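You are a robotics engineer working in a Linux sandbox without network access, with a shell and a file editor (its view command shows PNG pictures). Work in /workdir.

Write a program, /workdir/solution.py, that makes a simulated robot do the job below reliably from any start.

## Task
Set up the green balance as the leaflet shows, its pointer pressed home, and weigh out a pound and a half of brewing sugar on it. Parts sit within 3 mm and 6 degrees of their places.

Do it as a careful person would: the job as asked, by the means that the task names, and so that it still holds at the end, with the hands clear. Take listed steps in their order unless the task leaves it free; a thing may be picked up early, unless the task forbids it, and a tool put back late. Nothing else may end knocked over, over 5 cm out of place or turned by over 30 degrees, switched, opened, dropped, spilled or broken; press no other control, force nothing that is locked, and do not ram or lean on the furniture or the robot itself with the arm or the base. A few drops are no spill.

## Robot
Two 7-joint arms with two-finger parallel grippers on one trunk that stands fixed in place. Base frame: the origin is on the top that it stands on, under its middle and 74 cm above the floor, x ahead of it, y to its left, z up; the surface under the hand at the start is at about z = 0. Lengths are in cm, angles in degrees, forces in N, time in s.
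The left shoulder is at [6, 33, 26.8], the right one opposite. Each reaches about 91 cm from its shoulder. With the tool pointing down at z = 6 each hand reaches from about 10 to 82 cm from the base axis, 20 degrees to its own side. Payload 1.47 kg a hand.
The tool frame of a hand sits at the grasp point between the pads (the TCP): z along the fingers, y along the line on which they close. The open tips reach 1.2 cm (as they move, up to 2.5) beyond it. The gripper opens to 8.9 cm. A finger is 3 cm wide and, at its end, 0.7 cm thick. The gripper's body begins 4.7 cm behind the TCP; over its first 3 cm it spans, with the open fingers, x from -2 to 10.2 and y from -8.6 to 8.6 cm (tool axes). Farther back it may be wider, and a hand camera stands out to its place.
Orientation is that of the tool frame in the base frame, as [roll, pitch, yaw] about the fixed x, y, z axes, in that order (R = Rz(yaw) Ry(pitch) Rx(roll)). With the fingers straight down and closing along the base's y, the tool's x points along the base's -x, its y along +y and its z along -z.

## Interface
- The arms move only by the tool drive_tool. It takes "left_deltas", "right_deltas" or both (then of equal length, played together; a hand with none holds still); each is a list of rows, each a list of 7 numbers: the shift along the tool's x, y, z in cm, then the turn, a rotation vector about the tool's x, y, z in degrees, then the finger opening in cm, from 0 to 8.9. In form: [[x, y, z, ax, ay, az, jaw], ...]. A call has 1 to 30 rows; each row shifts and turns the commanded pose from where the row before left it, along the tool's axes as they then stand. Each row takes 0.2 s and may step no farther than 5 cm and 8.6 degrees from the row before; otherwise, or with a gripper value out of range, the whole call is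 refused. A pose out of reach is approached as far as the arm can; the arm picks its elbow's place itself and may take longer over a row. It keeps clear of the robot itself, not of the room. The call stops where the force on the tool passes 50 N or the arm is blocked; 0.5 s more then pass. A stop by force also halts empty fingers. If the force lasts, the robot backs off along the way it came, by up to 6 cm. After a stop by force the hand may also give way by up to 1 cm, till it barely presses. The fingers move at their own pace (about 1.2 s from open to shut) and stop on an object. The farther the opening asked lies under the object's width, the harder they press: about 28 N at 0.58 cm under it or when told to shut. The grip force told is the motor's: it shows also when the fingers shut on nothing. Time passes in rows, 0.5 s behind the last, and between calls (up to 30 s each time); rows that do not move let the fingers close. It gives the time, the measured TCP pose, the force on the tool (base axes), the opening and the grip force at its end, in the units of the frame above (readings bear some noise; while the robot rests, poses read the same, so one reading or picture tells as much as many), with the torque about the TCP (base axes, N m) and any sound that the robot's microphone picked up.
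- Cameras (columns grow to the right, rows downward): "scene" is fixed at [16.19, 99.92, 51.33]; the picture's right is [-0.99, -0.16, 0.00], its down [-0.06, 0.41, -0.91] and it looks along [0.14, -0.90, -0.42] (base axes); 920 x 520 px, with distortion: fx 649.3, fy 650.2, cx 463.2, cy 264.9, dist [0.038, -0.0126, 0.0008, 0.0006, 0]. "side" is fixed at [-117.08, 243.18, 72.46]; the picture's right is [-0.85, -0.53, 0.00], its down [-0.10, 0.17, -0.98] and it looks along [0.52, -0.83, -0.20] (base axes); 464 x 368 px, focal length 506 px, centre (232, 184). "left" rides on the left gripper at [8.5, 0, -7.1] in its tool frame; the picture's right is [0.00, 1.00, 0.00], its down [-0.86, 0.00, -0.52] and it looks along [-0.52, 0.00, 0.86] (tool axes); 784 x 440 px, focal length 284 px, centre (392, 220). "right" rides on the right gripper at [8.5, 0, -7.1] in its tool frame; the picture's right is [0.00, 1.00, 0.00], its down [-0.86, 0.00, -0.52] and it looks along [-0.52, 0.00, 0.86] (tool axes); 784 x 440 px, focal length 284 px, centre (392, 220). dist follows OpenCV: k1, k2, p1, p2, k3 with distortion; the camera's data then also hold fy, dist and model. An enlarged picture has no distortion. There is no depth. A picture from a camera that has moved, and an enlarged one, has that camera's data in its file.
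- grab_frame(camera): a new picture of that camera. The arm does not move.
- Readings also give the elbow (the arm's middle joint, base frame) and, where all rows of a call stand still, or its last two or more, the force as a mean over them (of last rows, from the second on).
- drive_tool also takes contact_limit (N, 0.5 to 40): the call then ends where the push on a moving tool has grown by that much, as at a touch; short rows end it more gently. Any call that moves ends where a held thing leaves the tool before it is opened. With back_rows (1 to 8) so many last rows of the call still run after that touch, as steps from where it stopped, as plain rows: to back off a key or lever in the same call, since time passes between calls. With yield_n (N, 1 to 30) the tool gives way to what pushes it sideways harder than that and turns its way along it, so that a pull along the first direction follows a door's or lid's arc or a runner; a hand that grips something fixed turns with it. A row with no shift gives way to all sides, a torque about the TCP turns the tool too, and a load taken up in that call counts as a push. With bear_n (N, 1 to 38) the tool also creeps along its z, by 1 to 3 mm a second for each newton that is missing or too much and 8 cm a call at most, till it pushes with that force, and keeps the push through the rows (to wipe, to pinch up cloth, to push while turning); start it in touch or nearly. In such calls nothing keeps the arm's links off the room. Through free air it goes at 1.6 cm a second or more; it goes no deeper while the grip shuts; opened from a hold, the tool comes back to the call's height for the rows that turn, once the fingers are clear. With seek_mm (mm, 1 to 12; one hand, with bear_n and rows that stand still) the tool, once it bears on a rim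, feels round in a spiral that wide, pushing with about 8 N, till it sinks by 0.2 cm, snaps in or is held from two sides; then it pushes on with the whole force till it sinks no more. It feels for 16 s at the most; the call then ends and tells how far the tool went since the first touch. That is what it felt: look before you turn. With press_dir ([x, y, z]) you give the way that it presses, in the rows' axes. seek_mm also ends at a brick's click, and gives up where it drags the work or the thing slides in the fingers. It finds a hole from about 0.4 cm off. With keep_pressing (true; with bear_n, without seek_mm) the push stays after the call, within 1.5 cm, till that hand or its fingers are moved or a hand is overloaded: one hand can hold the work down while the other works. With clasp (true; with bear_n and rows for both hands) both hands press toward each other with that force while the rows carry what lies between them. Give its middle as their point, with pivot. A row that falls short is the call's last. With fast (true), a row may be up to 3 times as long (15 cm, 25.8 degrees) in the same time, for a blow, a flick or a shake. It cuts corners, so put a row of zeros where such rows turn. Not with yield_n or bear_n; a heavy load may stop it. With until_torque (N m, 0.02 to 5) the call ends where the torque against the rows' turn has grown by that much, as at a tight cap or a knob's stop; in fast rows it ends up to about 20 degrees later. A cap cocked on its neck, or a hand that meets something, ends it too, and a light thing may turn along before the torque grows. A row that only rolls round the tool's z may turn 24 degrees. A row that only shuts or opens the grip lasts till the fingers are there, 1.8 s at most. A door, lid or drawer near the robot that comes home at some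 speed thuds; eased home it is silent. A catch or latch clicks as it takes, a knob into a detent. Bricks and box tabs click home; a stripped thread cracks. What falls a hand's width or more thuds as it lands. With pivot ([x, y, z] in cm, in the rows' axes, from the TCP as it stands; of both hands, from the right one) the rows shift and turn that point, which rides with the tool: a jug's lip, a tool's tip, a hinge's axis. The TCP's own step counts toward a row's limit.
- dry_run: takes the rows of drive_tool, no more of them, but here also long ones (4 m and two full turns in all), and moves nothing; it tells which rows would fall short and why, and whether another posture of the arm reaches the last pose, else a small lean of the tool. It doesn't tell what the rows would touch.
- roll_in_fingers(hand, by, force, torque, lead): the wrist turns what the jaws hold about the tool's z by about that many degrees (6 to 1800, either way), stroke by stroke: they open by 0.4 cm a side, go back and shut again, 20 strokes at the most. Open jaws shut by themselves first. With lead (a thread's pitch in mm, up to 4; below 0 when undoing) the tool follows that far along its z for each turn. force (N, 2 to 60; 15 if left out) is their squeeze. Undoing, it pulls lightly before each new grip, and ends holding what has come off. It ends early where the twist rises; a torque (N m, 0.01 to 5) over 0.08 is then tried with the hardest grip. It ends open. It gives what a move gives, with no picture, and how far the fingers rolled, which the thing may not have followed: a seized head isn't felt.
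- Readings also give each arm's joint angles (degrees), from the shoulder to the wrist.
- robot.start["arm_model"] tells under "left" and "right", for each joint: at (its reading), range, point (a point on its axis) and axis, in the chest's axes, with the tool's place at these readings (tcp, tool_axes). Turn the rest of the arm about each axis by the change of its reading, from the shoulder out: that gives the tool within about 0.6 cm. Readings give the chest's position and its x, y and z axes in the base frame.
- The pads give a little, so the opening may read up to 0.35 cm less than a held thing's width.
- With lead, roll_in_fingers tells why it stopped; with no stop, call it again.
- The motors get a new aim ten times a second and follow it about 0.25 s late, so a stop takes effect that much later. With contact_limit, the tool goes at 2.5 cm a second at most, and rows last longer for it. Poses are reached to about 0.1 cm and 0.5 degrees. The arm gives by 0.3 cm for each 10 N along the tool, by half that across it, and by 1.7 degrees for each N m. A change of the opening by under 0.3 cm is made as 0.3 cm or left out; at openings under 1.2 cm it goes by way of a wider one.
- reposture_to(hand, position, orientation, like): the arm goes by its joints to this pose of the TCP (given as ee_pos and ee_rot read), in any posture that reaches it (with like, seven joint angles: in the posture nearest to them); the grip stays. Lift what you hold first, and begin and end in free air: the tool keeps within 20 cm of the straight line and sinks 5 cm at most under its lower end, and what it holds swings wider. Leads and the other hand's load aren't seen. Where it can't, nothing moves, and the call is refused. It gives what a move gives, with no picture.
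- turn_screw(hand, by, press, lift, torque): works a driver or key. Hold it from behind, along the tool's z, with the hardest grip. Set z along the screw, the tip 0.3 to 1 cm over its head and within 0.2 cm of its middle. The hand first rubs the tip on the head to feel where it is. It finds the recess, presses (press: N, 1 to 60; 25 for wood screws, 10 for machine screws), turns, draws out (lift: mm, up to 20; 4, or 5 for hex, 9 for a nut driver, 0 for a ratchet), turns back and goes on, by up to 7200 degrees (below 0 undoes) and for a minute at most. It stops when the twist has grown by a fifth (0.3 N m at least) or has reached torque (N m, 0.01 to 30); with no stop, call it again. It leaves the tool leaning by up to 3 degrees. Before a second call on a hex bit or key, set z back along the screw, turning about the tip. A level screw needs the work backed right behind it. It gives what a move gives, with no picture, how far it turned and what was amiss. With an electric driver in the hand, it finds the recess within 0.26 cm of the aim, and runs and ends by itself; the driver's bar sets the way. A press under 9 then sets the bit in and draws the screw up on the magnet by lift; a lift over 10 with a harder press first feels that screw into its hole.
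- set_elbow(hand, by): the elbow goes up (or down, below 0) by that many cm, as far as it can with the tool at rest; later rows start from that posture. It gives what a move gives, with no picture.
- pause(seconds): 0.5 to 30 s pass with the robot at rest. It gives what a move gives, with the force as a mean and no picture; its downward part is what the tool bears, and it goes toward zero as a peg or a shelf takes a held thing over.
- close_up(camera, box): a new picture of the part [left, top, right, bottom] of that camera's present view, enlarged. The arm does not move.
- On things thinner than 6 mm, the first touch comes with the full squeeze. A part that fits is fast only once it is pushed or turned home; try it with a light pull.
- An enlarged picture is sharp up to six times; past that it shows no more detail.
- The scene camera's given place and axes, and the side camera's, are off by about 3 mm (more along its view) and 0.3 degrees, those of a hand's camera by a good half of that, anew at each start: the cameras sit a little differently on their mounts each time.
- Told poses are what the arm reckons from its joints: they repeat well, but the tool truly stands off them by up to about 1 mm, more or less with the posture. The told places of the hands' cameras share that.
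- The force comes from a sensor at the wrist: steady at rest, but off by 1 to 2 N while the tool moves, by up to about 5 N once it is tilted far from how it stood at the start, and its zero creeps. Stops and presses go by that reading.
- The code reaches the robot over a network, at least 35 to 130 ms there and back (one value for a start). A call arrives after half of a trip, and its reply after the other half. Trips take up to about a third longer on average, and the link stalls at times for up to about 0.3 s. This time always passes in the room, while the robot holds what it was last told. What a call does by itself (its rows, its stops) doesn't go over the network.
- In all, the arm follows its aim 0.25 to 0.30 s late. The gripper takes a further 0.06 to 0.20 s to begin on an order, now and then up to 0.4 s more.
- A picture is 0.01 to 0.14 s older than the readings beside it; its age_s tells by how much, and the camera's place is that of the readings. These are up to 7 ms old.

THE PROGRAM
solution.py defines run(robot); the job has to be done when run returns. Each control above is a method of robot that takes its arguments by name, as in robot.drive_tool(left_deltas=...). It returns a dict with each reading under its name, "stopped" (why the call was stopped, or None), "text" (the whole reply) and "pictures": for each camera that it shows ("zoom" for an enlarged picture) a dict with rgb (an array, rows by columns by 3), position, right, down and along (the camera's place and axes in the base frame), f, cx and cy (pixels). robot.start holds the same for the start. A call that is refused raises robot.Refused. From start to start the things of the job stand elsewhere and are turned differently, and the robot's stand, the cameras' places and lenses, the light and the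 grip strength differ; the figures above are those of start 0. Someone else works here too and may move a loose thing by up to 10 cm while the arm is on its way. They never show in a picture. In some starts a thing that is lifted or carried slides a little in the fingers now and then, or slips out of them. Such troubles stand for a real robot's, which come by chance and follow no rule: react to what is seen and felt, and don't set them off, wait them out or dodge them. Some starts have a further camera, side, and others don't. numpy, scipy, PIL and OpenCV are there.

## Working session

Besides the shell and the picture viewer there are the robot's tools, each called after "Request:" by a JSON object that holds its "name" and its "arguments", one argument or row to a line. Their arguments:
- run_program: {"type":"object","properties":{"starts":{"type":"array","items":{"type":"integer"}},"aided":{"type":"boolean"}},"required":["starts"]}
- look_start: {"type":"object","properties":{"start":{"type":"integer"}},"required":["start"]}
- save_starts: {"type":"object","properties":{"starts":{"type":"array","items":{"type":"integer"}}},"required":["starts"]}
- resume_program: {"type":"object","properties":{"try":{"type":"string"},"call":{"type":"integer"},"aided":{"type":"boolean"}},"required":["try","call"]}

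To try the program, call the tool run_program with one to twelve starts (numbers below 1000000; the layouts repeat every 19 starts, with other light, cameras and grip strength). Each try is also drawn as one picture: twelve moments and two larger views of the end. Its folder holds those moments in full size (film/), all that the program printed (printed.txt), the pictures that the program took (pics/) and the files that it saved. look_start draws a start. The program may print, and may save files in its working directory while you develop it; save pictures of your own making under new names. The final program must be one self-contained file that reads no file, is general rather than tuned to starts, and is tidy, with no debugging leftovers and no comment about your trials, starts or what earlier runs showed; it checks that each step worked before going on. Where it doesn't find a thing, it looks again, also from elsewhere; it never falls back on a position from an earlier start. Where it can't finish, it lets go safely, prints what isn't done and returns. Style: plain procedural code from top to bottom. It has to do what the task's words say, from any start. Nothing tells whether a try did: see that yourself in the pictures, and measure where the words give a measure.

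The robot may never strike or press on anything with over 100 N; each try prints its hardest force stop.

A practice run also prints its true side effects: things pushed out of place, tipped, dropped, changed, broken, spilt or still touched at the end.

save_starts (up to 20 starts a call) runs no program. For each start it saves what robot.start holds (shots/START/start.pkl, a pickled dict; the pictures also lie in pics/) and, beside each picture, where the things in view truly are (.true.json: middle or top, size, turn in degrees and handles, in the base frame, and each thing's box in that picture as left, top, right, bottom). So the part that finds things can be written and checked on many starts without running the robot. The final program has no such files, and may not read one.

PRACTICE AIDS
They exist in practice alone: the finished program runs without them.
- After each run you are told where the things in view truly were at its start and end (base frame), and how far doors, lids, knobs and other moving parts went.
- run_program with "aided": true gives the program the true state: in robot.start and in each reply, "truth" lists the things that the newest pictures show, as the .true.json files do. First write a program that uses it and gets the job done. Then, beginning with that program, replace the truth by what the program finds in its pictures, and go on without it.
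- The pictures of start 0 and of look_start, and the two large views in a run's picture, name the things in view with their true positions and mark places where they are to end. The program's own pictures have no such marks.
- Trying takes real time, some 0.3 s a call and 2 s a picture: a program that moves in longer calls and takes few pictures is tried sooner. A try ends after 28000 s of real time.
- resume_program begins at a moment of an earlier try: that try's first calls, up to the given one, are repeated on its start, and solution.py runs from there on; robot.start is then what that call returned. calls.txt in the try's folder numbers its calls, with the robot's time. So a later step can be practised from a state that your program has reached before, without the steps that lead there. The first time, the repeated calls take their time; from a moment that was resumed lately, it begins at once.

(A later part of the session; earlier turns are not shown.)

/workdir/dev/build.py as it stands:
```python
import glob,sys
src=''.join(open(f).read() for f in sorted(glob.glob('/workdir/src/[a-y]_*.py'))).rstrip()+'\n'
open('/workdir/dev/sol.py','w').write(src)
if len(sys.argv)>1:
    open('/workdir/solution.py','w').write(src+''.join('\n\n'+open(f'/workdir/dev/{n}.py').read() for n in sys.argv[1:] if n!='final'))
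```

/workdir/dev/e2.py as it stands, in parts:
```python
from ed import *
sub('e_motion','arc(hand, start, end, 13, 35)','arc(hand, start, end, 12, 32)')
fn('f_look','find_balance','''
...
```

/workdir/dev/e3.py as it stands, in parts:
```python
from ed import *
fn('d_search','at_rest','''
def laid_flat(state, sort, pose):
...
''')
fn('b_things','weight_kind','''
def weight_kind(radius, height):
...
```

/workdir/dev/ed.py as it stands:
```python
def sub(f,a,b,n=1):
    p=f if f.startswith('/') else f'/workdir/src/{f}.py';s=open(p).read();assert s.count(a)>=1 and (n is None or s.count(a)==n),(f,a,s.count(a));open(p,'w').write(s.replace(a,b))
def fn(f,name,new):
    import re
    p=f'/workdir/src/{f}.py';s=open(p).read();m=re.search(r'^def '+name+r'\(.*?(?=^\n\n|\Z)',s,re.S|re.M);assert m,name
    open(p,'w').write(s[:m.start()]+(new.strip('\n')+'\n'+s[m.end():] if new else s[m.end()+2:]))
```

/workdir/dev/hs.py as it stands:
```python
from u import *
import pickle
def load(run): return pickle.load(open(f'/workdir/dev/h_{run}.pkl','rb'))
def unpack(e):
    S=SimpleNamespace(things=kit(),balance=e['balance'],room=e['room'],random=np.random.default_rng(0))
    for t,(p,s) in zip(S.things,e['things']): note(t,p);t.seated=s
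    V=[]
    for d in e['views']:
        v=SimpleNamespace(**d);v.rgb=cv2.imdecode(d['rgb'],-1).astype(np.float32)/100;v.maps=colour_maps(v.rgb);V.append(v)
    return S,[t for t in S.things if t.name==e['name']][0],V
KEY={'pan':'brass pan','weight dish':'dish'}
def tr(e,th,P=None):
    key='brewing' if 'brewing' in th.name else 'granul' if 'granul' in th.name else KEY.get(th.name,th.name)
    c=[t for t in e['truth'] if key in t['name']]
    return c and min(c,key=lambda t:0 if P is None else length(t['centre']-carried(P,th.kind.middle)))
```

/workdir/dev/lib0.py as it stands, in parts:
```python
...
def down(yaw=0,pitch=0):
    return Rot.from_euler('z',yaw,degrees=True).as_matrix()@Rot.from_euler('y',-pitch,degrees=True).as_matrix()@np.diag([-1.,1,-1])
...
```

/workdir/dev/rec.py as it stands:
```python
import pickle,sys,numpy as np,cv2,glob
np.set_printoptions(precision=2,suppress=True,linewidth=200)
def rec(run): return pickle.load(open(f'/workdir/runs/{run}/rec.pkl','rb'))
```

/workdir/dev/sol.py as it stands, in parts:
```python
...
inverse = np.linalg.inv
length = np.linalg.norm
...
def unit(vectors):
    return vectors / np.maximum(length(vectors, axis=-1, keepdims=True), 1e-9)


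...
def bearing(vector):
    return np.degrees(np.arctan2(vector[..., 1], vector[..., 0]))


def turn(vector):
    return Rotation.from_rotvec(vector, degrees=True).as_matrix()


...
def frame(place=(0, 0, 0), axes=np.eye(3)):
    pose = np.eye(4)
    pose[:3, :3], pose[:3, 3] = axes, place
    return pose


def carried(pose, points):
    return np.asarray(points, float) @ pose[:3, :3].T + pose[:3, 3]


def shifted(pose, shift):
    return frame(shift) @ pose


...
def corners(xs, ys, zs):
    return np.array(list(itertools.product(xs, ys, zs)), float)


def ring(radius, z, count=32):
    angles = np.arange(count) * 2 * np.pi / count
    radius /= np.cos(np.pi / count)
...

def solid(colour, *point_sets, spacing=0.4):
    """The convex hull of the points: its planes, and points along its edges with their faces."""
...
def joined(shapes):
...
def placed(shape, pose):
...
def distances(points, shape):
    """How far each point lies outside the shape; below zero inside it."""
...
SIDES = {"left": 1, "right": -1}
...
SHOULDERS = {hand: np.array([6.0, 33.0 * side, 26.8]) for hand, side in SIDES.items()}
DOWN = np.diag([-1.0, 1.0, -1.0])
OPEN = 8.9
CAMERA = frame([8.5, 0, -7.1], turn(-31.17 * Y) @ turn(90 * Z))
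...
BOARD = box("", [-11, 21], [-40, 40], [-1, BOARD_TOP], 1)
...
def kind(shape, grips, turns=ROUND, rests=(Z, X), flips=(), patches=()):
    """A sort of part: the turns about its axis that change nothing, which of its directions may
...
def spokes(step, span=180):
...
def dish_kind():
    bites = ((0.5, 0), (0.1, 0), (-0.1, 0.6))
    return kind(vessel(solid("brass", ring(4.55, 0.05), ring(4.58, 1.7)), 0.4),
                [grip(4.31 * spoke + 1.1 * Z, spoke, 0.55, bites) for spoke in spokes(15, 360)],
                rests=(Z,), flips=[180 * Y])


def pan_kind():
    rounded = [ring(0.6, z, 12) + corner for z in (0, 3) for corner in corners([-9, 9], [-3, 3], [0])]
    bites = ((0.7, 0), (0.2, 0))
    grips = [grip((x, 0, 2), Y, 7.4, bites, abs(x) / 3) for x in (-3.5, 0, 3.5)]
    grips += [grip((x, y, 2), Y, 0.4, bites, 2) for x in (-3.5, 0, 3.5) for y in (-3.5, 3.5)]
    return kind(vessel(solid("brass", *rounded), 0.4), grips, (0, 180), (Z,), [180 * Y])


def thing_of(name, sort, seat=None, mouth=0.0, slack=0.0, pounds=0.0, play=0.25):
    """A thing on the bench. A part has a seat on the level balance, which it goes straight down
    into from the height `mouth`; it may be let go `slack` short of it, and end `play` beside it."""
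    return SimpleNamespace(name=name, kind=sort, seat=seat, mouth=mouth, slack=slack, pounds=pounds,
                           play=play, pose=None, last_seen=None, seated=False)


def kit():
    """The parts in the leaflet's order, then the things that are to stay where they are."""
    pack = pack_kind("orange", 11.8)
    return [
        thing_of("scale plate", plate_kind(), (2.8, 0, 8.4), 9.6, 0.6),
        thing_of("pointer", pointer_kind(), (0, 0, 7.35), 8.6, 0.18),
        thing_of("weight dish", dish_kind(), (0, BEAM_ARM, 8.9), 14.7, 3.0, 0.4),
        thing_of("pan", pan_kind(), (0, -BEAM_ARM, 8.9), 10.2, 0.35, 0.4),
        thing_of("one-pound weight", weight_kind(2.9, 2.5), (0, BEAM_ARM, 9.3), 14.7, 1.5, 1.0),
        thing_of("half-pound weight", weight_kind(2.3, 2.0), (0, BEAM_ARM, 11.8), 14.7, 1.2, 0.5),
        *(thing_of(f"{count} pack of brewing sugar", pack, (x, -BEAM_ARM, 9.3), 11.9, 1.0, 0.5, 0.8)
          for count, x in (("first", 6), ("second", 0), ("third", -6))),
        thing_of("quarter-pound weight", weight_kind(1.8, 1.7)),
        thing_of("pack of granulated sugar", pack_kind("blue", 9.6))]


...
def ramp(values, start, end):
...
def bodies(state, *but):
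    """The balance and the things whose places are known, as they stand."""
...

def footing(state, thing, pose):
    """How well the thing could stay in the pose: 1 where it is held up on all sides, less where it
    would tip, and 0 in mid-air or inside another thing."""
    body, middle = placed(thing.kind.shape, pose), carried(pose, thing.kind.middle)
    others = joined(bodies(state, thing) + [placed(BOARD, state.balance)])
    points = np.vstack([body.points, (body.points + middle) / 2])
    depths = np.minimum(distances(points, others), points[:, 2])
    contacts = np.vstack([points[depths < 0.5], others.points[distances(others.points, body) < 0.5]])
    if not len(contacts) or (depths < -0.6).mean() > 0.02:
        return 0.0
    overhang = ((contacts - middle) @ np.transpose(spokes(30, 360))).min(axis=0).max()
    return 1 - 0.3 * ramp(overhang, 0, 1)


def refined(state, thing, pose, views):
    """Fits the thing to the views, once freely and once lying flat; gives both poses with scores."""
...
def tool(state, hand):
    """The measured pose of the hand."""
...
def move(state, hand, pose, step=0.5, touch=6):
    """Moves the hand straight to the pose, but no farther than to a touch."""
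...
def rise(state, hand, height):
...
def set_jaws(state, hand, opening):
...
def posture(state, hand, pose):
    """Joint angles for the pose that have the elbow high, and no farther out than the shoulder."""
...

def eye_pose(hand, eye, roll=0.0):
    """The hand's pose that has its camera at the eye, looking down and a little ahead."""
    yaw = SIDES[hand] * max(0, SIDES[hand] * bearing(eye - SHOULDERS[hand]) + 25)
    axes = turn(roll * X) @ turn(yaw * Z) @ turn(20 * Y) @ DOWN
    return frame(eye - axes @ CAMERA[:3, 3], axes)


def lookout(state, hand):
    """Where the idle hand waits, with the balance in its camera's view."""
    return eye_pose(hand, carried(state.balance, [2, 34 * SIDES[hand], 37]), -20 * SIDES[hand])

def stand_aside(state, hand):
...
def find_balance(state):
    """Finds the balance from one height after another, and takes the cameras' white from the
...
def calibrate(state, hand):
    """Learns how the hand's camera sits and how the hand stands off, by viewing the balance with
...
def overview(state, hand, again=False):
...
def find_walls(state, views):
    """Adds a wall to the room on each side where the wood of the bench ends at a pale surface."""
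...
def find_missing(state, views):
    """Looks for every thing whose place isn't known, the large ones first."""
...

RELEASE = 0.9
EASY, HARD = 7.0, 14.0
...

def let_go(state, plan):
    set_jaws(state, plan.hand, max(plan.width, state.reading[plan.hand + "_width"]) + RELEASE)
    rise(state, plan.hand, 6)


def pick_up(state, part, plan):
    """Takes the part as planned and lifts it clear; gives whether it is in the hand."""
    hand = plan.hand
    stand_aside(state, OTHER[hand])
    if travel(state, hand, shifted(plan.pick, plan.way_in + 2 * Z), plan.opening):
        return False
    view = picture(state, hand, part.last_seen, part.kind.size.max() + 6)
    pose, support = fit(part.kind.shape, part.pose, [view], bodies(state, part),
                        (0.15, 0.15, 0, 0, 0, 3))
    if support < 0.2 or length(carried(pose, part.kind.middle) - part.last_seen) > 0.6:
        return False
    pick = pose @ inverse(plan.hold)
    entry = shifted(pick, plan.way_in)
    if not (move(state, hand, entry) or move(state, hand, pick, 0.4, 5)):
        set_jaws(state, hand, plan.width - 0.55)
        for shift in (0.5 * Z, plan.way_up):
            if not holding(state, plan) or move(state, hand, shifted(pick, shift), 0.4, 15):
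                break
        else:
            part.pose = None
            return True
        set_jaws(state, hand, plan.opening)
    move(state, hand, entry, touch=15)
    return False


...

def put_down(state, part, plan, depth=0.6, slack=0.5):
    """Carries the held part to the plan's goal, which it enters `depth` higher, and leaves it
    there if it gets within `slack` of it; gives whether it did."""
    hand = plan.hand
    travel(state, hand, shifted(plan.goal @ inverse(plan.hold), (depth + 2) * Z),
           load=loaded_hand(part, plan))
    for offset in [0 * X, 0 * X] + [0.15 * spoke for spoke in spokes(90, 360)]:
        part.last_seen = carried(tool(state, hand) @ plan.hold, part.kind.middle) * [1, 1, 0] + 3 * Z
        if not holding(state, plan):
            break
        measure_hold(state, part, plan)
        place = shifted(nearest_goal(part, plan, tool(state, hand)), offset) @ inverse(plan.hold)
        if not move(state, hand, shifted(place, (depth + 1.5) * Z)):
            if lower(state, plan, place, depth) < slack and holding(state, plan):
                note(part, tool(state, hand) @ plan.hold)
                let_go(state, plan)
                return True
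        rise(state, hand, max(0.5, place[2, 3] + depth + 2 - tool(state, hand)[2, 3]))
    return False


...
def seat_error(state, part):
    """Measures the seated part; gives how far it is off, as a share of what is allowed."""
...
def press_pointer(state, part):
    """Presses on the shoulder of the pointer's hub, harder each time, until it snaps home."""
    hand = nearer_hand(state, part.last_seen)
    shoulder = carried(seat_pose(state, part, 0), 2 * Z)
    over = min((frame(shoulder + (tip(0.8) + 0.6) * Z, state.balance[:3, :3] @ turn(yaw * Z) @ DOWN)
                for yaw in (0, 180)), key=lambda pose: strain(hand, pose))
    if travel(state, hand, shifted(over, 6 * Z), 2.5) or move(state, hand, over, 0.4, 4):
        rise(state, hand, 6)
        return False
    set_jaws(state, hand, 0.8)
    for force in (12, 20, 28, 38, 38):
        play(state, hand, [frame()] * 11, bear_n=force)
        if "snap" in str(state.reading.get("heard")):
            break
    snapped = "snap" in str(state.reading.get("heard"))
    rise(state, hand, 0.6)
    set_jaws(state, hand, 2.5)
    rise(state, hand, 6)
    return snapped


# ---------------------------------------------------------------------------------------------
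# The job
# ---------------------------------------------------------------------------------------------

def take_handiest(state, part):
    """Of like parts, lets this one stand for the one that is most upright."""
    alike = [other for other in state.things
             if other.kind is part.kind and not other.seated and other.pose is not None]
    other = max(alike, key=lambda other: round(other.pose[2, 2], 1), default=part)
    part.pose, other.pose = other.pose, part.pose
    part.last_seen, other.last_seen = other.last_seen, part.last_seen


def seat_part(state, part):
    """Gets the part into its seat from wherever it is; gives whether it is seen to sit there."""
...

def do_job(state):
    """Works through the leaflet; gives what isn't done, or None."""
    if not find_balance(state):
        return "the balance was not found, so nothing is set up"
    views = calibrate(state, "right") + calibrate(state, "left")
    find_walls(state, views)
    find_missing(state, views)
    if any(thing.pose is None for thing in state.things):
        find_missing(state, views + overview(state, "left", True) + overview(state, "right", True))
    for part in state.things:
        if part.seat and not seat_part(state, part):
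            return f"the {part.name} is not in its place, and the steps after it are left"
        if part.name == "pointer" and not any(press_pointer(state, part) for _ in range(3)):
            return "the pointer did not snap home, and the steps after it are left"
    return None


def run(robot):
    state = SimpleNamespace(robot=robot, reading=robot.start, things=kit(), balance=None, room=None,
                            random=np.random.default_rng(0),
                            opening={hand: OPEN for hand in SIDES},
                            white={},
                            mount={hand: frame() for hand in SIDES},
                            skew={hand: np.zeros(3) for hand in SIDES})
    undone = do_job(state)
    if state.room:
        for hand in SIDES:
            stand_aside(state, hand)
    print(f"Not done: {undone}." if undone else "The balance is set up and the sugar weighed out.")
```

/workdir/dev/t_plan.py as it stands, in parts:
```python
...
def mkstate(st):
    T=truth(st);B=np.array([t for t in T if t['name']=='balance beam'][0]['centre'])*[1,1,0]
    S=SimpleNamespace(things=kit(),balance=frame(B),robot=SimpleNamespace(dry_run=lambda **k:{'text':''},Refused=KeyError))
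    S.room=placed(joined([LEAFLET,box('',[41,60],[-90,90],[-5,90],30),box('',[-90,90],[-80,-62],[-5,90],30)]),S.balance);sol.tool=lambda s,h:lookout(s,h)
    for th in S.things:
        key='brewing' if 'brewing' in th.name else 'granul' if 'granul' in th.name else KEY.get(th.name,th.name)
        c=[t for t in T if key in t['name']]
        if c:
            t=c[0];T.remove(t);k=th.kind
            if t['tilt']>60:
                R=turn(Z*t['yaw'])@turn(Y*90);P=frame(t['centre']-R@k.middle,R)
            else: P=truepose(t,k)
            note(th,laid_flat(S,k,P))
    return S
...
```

```bash
cd /workdir/dev && cat > e4.py <<'E'
from ed import *
sub('b_things','solid("brass", ring(4.55, 0.05), ring(4.58, 1.7))','solid("brass", ring(4.05, 0), ring(4.55, 0.9), ring(4.58, 1.7))')
sub('b_things','''    rounded = [ring(0.6, z, 12) + corner for z in (0, 3) for corner in corners([-9, 9], [-3, 3], [0])]
''','''    rounded = [ring(radius, z, 12) + corner for radius, z in ((0.2, 0), (0.6, 1), (0.6, 3))
               for corner in corners([-9, 9], [-3, 3], [0])]
''')
fn('d_search','footing','''
def footing(state, thing, pose):
    """How well the thing could stay in the pose: 1 where it is held up on all sides, less where it
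    would tip, and 0 in mid-air or inside another thing."""
    body, middle = placed(thing.kind.shape, pose), carried(pose, thing.kind.middle)
    others = joined(bodies(state, thing) + [placed(BOARD, state.balance)])
    points = np.vstack([body.points, (body.points + middle) / 2])
    own = np.minimum(distances(points, others), points[:, 2])
    gaps = np.r_[own, distances(others.points, body)]
    if gaps.min() > 0.6 or (own < -0.6).mean() > 0.02:
        return 0.0
    contacts = np.vstack([points, others.points])[gaps < gaps.min() + 0.4] - middle
    overhang = (contacts @ np.transpose(spokes(30, 360))).min(axis=0).max()
    return 1 - 0.3 * ramp(overhang, 0, 1)
''')
fn('b_things','thing_of','''
def thing_of(name, sort, seat=None, mouth=0.0, slack=0.0, pounds=0.0, play=0.25):
    """A thing on the bench. A part has a seat on the level balance, which it goes straight down
    into from the height `mouth`. It may be let go with the share `slack` of that way still to go,
    and may end `play` beside the seat."""
    return SimpleNamespace(name=name, kind=sort, seat=seat, mouth=mouth, slack=slack, pounds=pounds,
                           play=play, pose=None, last_seen=None, seated=False)
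''')
for a,b in (('9.6, 0.6)','9.6, 0.5)'),('8.6, 0.18)','8.6, 0.5)'),('14.7, 3.0, 0.4','14.7, 0.5, 0.4'),('10.2, 0.35, 0.4','10.2, 0.2, 0.4'),('14.7, 1.5, 1.0','14.7, 0.3, 1.0'),('14.7, 1.2, 0.5','14.7, 0.4, 0.5'),('11.9, 1.0, 0.5','11.9, 0.4, 0.5')): sub('b_things',a,b)
sub('h_steps','depth=0.6, slack=0.5','depth=0.6, slack=0.9')
sub('h_steps','there if it gets within `slack` of it; gives whether it did.','there if less than the share `slack` of that depth remains; gives whether it did.')
sub('h_steps','place, depth) < slack and','place, depth) < slack * depth and')
E
python e4.py; timeout 550 python t_hs.py 011_start49 011_start43 & timeout 550 python t_hs.py 011_start44 011_start51; wait
```

```text
011_start44 46 6 pan [0.59 0.52] tilt 0 0 d 0.15
011_start44 46 6 second pac [0.61 0.59] tilt 0 0 d 0.01
011_start49 46 6 scale plat [0.28 0.79] tilt 2 0 d 0.04
011_start44 46 6 scale plat [0.32 0.54] tilt 1 0 d 0.01
011_start49 46 6 pointer [0.69 0.71] tilt 94 90 d 0.13
011_start49 53 3 scale plat [0.16 0.86] tilt 1 0 d 0.01
011_start44 53 3 scale plat [0.16 0.74] tilt 1 0 d 0.02
011_start49 135 3 weight dis [0.78 0.76] tilt 0 0 d 0.59
011_start49 159 3 weight dis [0.66 0.69] tilt 4 0 d 0.28
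011_start44 179 3 pointer [0.   0.55] tilt 30 31 d 0.02
011_start44 187 3 pointer [0.   0.58] tilt 31 31 d 0.01
011_start49 220 3 pan [0.77 0.71] tilt 0 0 d 0.22
011_start44 232 3 weight dis [0.87 0.85] tilt 0 0 d 0.05
011_start43 46 6 pan [0.72 0.63] tilt 0 0 d 0.35
011_start43 46 6 first pack [0.62 0.61] tilt 0 0 d 0.08
011_start51 45 6 one-pound  [0.66 0.22] tilt 0 0 d None
011_start43 46 6 scale plat [0.29 0.78] tilt 2 0 d 0.02
011_start43 53 3 scale plat [0.16 0.86] tilt 1 0 d 0.01
011_start51 45 6 scale plat [0.25 0.67] tilt 1 0 d 0.01
011_start43 147 3 weight dis [0.77 0.72] tilt 0 0 d 0.25
011_start51 68 3 scale plat [0.17 0.87] tilt 1 0 d 0.0
011_start51 312 3 pan [0.77 0.78] tilt 2 0 d 0.07
011_start51 531 3 second pac [0.72 0.69] tilt 0 0 d 0.42
```

```bash
cd /workdir/runs; sed -n '25,58p' 011_start51/log.txt | cut -c1-220; echo; awk '/== scale/,/== pointer/' 011_start44/log.txt | cut -c1-220
```

```text
[103] == scale plate True t=266
[110]    FELL SHORT right [47.9   9.48 30.31] lean 20@-0 cam 180 low a turn about the tool's z of: [310.0, -40.0] chest position: [-0.01, -0.02, 26.79] chest axes: [[1.0, 0.0, 0.0], [0.0, 1.0, 0.0], [0.0, 0.0, 1.0]]
[111]  search pointer [50.16  3.15  1.63] tilt 90 yaw -135 sup [0.84 0.84 0.31] err [ 0.26  0.15 -0.07] true tilt 87 yaw 127.0 2s
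[112]  plan pointer 4s None
[115]  plan pointer 2s left cost 3.6 w 1.4 open 3.6 pick [50.75  4.39  4.19] lean 22@71 cam -138 place [50.75  4.39 24.19] lean 22@71 cam -138 goal [52.12  5.14 21.63] in [0. 0. 4.] up [0. 0. 4.]
[116]  plan pointer 1s right cost 4.7 w 1.4 open 2.4 pick [51.21  4.84  4.11] lean 10@135 cam 45 place [ 60.7  -23.31   3.21] lean 10@90 cam 0 goal [ 61.55 -23.74   0.73] in [0. 0. 4.] up [0. 0. 4.]
[117]  plan pointer 1s right cost 5.4 w 0.5 open 2.7 pick [ 58.45 -24.2    3.3 ] lean 22@-154 cam -4 place [28.09 10.62 10.65] lean 70@170 cam 170 goal [30.65 10.18  7.55] in [0. 0. 4.] up [0. 0. 4.]
[127]  pick False 0.70 [-0.    0.07  0.  ] w 2.37 0.0
[134]    FELL SHORT right [47.64  9.89 30.4 ] lean 20@-0 cam -180 low a turn about the tool's z of: [310.0, -40.0] chest position: [-0.01, -0.02, 26.79] chest axes: [[1.0, 0.0, 0.0], [0.0, 1.0, 0.0], [0.0, 0.0, 1.0]]
[135]  search pointer [50.2   3.22  1.63] tilt 90 yaw -132 sup [0.85 0.85 0.35] err [ 0.2   0.12 -0.07] true tilt 87 yaw 129.0 1s
[136]  plan pointer 2s None
[139]  plan pointer 1s left cost 3.6 w 1.4 open 3.6 pick [50.47  4.14  4.04] lean 14@92 cam -134 place [50.47  4.14 24.04] lean 14@92 cam -134 goal [52.09  5.29 21.63] in [0. 0. 4.] up [0. 0. 4.]
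[140]  plan pointer 1s right cost 4.7 w 1.4 open 2.4 pick [51.19  4.96  4.11] lean 10@138 cam 48 place [ 60.7  -23.31   3.21] lean 10@90 cam 0 goal [ 61.55 -23.74   0.73] in [0. 0. 4.] up [0. 0. 4.]
[141]  plan pointer 2s right cost 5.4 w 0.5 open 2.7 pick [ 58.45 -24.2    3.3 ] lean 22@-154 cam -4 place [28.09 10.62 10.65] lean 70@170 cam 170 goal [30.65 10.18  7.55] in [0. 0. 4.] up [0. 0. 4.]
[149]    STOP right [51.03, 4.97, 4.38] F [-1.3, -0.1, -0.9] w 1.2 row 3 (right the held thing left the tool; the c  
[151]  pick False 0.70 [-0.01  0.03  0.  ] w 2.39 0.1
[158]    FELL SHORT right [47.4  10.06 30.42] lean 20@-0 cam -180 low a turn about the tool's z of: [310.0, -40.0] chest position: [-0.01, -0.02, 26.79] chest axes: [[1.0, 0.0, 0.0], [0.0, 1.0, 0.0], [0.0, 0.0, 1.0]]
[159]  search pointer [50.33  3.2   1.63] tilt 90 yaw -133 sup [0.85 0.85 0.34] err [0.23 0.2  0.03] true tilt 90 yaw 137.0 1s
[160]  plan pointer 2s None
[163]  plan pointer 1s left cost 3.8 w 1.4 open 2.4 pick [50.6   4.11  4.04] lean 14@92 cam -135 place [50.6   4.11 24.04] lean 14@92 cam -135 goal [52.23  5.25 21.63] in [0. 0. 4.] up [0. 0. 4.]
[164]  plan pointer 1s right cost 5.3 w 1.4 open 3.6 pick [50.6   4.11  4.04] lean 14@92 cam 45 place [ 59.61 -23.32   3.14] lean 14@45 cam -2 goal [ 61.55 -23.74   0.73] in [0. 0. 4.] up [0. 0. 4.]
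[165]  plan pointer 2s right cost 5.4 w 0.5 open 2.7 pick [ 58.45 -24.2    3.3 ] lean 22@-154 cam -4 place [28.09 10.62 10.65] lean 70@170 cam 170 goal [30.65 10.18  7.55] in [0. 0. 4.] up [0. 0. 4.]
[175]  pick True 0.75 [0.02 0.07 0.  ] w 1.4 17.7
[181]  hold 0.00 0.00 0.69 0.68 shift [-0.01  0.01  0.  ] [-0.1  0.4 -0.2] err [0.29 0.2  0.01] true tilt 89 yaw 85.0
[185]  lower short 0.01 of 0.60 F [-0.8, 0.2, 0.1] off [-0.01  0.  ]
[195]  search pointer [ 58.67 -23.74   0.73] tilt 90 yaw 179 sup [0.78 0.78 0.27] err [0.17 0.16 0.03] true tilt 90 yaw 90.0 1s
[197]  plan pointer 2s right cost 5.6 w 0.5 open 2.7 pick [ 58.37 -24.19   3.3 ] lean 22@-155 cam -4 place [28.09 10.62 10.65] lean 70@170 cam 170 goal [30.65 10.18  7.55] in [0. 0. 4.] up [0. 0. 4.]
[208]  pick True 0.76 [ 0.   -0.06  0.  ] w 0.31 25.0
[215]  hold 0.54 0.63 0.63 0.62 shift [-0.19  0.01 -0.03] [-0. -2.  0.] err [0.11 0.09 0.09] true tilt 2 yaw -166.0
[219]  lower short 0.01 of 1.05 F [-1.9, 2.1, -3.0] off [-0.04 -0.01]
[232]  seat_error 0.25 0.59 0.53 0.54 0.72 0.72 [-0.   -0.02  0.13] [30.65 10.16 10.28] tilt 0 yaw -0 err [0.15 0.16 0.08] true tilt 0 yaw -165.0
[232] == pointer True t=568
[237]     left [30.58, 9.85, 11.68] F [-2.1, 2.3, 12.8] w 0.81   12
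[238]     left [30.72, 9.84, 11.59] F [-3.0, 4.9, 20.8] w 0.88   20

[82] == scale plate True t=204
[87]    FELL SHORT left [ 45.7  -11.81  30.56] lean 20@0 cam 180 s allow a turn about the tool's z of: [50.0, -310.0] chest position: [0.01, 0.0, 26.8] chest axes: [[1.0, 0.0, 0.0], [0.0, 1.0, 0.0], [0.0, 0.0, 1.0]]
[88]  search pointer [39.34 -5.53  1.63] tilt 90 yaw -135 sup [0.87 0.87 0.32] err [ 0.04 -0.23  0.03] true tilt 89 yaw 133.0 2s
[89]  plan pointer 4s None
[90]  plan pointer 0s left cost 0.0 w 1.4 open 3.6 pick [40.71 -4.15  3.65] lean 0@-45 cam -135 place [40.71 -4.15 23.65] lean 0@-45 cam -135 goal [41.31 -3.54 21.63] in [0. 0. 4.] up [0. 0. 4.]
[93]  plan pointer 0s right cost 1.5 w 1.4 open 3.6 pick [40.71 -4.15  3.65] lean 0@-45 cam 45 place [ 60.34 -39.25   2.75] lean 0@-90 cam -0 goal [ 61.19 -39.25   0.73] in [0. 0. 4.] up [0. 0. 4.]
[94]  plan pointer 4s right cost 6.5 w 0.5 open 2.7 pick [ 58.1  -39.25   3.34] lean 20@-180 cam -0 place [28.57 -3.39 10.65] lean 70@135 cam 135 goal [30.41 -5.24  7.55] in [0. 0. 4.] up [0. 0. 4.]
[104]  pick True 0.80 [-0.06  0.04  0.  ] w 1.37 16.3
[110]  hold 0.00 0.00 0.80 0.81 shift [ 0.03 -0.   -0.13] [-0.  -0.8 -0.1] err [-0.02 -0.26  0.12] true tilt 89 yaw 88.0
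[114]  lower short 0.07 of 0.60 F [1.3, -0.3, 2.6] off [ 0.05 -0.  ]
[124]  search pointer [ 58.39 -39.24   0.73] tilt 90 yaw -180 sup [0.87 0.87 0.25] err [-0.01 -0.24  0.03] true tilt 89 yaw 88.0 1s
[126]  plan pointer 5s right cost 6.5 w 0.5 open 2.7 pick [ 58.09 -39.24   3.34] lean 20@-180 cam 0 place [28.57 -3.39 10.65] lean 70@135 cam 135 goal [30.41 -5.24  7.55] in [0. 0. 4.] up [0. 0. 4.]
[136]  pick True 0.77 [-0.04 -0.02  0.  ] w 0.31 25.0
[142]  hold 0.57 0.65 0.71 0.71 shift [-0.16  0.   -0.03] [-0.  -0.3 -0. ] err [-0.1  -0.19  0.07] true tilt 1 yaw 162.0
[146]    STOP right [28.63, -3.05, 11.47] F [-0.3, -0.5, 0.9] w 0.31 row 7 (right changed by as much as was asked; th  
[146]  lower short 0.96 of 1.05 F [-0.3, -0.5, 0.9] off [0.   0.06]
[149]  hold 0.56 0.62 0.69 0.69 shift [-0.08  0.01 -0.06] [ 0.   0.7 -0. ] err [-0.14 -0.24  0.18] true tilt 0 yaw 162.0
[153]    STOP right [28.68, -3.09, 11.47] F [-1.2, 0.2, 0.6] w 0.31 row 7 (right changed by as much as was asked; th  
[153]  lower short 1.09 of 1.05 F [-1.2, 0.2, 0.6] off [0.04 0.04]
[156]  hold 0.51 0.52 0.67 0.67 shift [-0.13  0.01 -0.04] [ 0.   0.9 -0.1] err [-0.08 -0.17  0.31] true tilt 1 yaw 163.0
[160]    STOP right [28.55, -2.94, 10.42] F [-0.4, -0.3, 1.6] w 0.28 row 15 (right changed by as much as was asked; t  
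[160]  lower short 0.22 of 1.05 F [-0.4, -0.3, 1.6] off [-0.08  0.05]
[163]  hold 0.57 0.68 0.67 0.64 shift [0.14 0.   0.05] [ 0.1  0.9 -0.2] err [-0.17 -0.11  0.15] true tilt 2 yaw 161.0
[167]    STOP right [28.43, -3.08, 11.09] F [-0.3, -0.5, 0.9] w 0.0 row 7 (right the held thing left the tool; the c  
[167]  lower short 0.78 of 1.05 F [-0.3, -0.5, 0.9] off [-0.05  0.05]
[168]  put_down FAILED
[179]  search pointer [31.19 -6.4  10.75] tilt 30 yaw 123 sup [0.78 0.   0.  ] err [-0.11 -0.3   0.05] true tilt 31 yaw 179.0 1s
[187]  search pointer [31.22 -6.38 10.69] tilt 31 yaw 124 sup [0.82 0.82 0.  ] err [-0.08 -0.28 -0.01] true tilt 31 yaw 179.0 2s
[189]  plan pointer 9s right cost 2.9 w 1.4 open 3.6 pick [30.19 -6.41 11.46] lean 24@-73 cam 169 place [29.22 -4.92 10.74] lean 10@165 cam 165 goal [30.41 -5.24  7.55] in [0. 0. 4.] up [0. 0. 4.]
[197]  pick True 0.78 [-0.05 -0.05 -0.  ] w 1.4 17.8
[201]  hold 0.57 0.50 0.82 0.82 shift [-0.04 -0.   -0.1 ] [-0.1 -1.7  0. ] err [-0.13 -0.26  0.05] true tilt 0 yaw 171.0
[205]  lower short -0.03 of 1.05 F [-0.2, 0.3, 0.4] off [ 0.05 -0.04]
[215]  seat_error 0.30 0.65 0.53 0.53 0.72 0.71 [ 0.01 -0.03  0.15] [30.42 -5.27 10.3 ] tilt 1 yaw -1 err [-0.08 -0.27  0.1 ] true tilt 0 yaw 172.0
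[215] == pointer True t=485
```

```bash
cd /workdir/dev && cat > t1.py <<'E'
from u import *
from rec import rec
s,c=rec('011_start38')
S=SimpleNamespace(robot=SimpleNamespace(start=s),reading=dict(s),skew={h:np.zeros(3) for h in SIDES})
for z in (40,46):
  for az in (-50,-30,0,20):
    S.reading=dict(s);o=[]
    for r in range(44,66,2):
        P=eye_pose('left',SHOULDERS['left']*[1,1,0]+turn(az*Z)@X*r+z*Z);q=posture(S,'left',P);S.reading['left_joint angles']=q;o.append((r,round(q[3])))
    print(z,az,o)
E
python t1.py
```

```text
40 -50 [(44, 87), (46, 82), (48, 75), (50, 68), (52, 59), (54, 47), (56, 23), (58, 23), (60, 23), (62, 23), (64, 23)]
40 -30 [(44, 79), (46, 72), (48, 64), (50, 54), (52, 39), (54, 23), (56, 23), (58, 23), (60, 23), (62, 23), (64, 23)]
40 0 [(44, 77), (46, 70), (48, 62), (50, 51), (52, 32), (54, 24), (56, 23), (58, 23), (60, 23), (62, 23), (64, 23)]
40 20 [(44, 77), (46, 70), (48, 61), (50, 52), (52, 40), (54, 33), (56, 29), (58, 27), (60, 26), (62, 24), (64, 24)]
46 -50 [(44, 75), (46, 69), (48, 61), (50, 50), (52, 32), (54, 23), (56, 23), (58, 23), (60, 23), (62, 23), (64, 23)]
46 -30 [(44, 65), (46, 56), (48, 43), (50, 23), (52, 23), (54, 23), (56, 23), (58, 23), (60, 23), (62, 23), (64, 23)]
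46 0 [(44, 63), (46, 53), (48, 38), (50, 24), (52, 23), (54, 23), (56, 23), (58, 23), (60, 23), (62, 23), (64, 23)]
46 20 [(44, 62), (46, 53), (48, 43), (50, 35), (52, 30), (54, 27), (56, 26), (58, 25), (60, 25), (62, 24), (64, 24)]
```

```bash
cd /workdir/dev && cat > e5.py <<'E'
from ed import *
fn('e_motion','eye_pose','''
def eye_pose(hand, eye, roll=0.0):
    """The hand's pose that has its camera look down and a little ahead from the eye, or from as
    near to it as the arm reaches."""
    out = (eye - SHOULDERS[hand]) * [1, 1, 0]
    eye = eye - unit(out) * max(0, length(out) + eye[2] / 2 - 70)
    yaw = SIDES[hand] * max(0, SIDES[hand] * bearing(out) + 25)
    axes = turn(roll * X) @ turn(yaw * Z) @ turn(20 * Y) @ DOWN
    return frame(eye - axes @ CAMERA[:3, 3], axes)
''')
sub('h_steps','''    return snapped

''','''    return snapped


def press_home(state, part):
    """Gives whether the pointer was heard to snap home, or else is seen to sit right down."""
    for _ in range(3):
        if press_pointer(state, part):
            return True
        part.seated = seat_error(state, part) < 1
        if part.seated and part.pose[2, 3] < part.seat[2] + 0.06:
            return True
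        if not (part.seated or seat_part(state, part)):
            break
    return False

''')
fn('h_steps','do_job','''
def do_job(state):
    """Works through the leaflet; gives what isn't done, or None."""
    if not find_balance(state):
        return "the balance was not found, so nothing is set up"
    views = calibrate(state, "right") + calibrate(state, "left")
    find_walls(state, views)
    find_missing(state, views)
    if any(thing.pose is None for thing in state.things):
        find_missing(state, views + overview(state, "left", True) + overview(state, "right", True))
    pointer = state.things[1]
    for part in state.things:
        if part.seat and not seat_part(state, part):
            return f"the {part.name} is not in its place, and the steps after it are left"
        if part is pointer and not press_home(state, pointer):
            return "the pointer is not pressed home, and the steps after it are left"
    if seat_error(state, pointer) > 1 or abs((inverse(state.balance) @ pointer.pose)[1, 2]) > 0.04:
        return "the pointer does not stand at zero"
    return None


def set_down_anywhere(state, hand):
    """Lowers what the hand still holds until it touches, and lets go of it."""
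    if state.reading[hand + "_gripper_force"] > 5:
        move(state, hand, shifted(tool(state, hand), -tool(state, hand)[2, 3] * Z), touch=4)
        let_go(state, hand)
''')
fn('h_steps','let_go','''
def let_go(state, hand):
    set_jaws(state, hand, max(state.opening[hand] + SQUEEZE, state.reading[hand + "_width"]) + RELEASE)
    rise(state, hand, 6)
''')
sub('h_steps','let_go(state, plan)','let_go(state, plan.hand)',None)
sub('h_steps','plan.width - 0.55','plan.width - SQUEEZE')
sub('g_plan','RELEASE = 0.9','SQUEEZE, RELEASE = 0.55, 0.9')
fn('h_steps','run','''
def run(robot):
    state = SimpleNamespace(robot=robot, reading=robot.start, things=kit(), balance=None, room=None,
                            random=np.random.default_rng(0), white={},
                            opening={hand: OPEN for hand in SIDES},
                            mount={hand: frame() for hand in SIDES},
                            skew={hand: np.zeros(3) for hand in SIDES})
    try:
        undone = do_job(state)
    except robot.Refused as refusal:
        left = [part.name for part in state.things if part.seat and not part.seated]
        undone = f"a call was refused ({refusal}); not in place: {', '.join(left) or 'nothing'}"
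    for hand in SIDES if state.room else ():
        set_down_anywhere(state, hand)
        stand_aside(state, hand)
    print(f"Not done: {undone}." if undone else "The balance is set up and the sugar weighed out.")
''')
E
python e5.py; python build.py dbg; python -c "import sol" && python t_plan.py 0 13 2>&1 | cut -c1-200
```

```text
== 0
scale plat 0s None
   relay 0s None None
   clear scale plate None
pointer 1s r 4.7 w0.5 o1.4 pick lean 50@-121 cam 59 place lean 40@135 cam 135 z7.55 in [-2. -3.  3.] up [0. 0. 4.]
half-pound 0s l 3.2 w4.6 o6.8 pick lean 40@97 cam -83 place lean 40@30 cam -150 z11.10 in [0. 0. 4.] up [0. 0. 4.]
third pack 0s None
   relay 0s r 4.8 w5.3 o7.5 pick lean 20@-27 cam -27 place lean 70@-135 cam 45 z0.00 in [0. 0. 4.] up [0. 0. 4.] [ 58.5 -31.    0. ]
== 13
scale plat 0s None
   relay 0s None None
   clear scale plate None
pointer 2s None
   relay 6s l 8.4 w1.4 o2.4 pick lean 14@80 cam -147 place lean 14@45 cam 178 z0.73 in [0. 0. 4.] up [0. 0. 4.] [ 61.3  -26.     0.73]
```

```bash
cd /workdir/dev && sed -i "s/note(th,laid_flat(S,k,P))/note(th,P if 'plate' in th.name else laid_flat(S,k,P))/" t_plan.py
```

```text
(no output)
```

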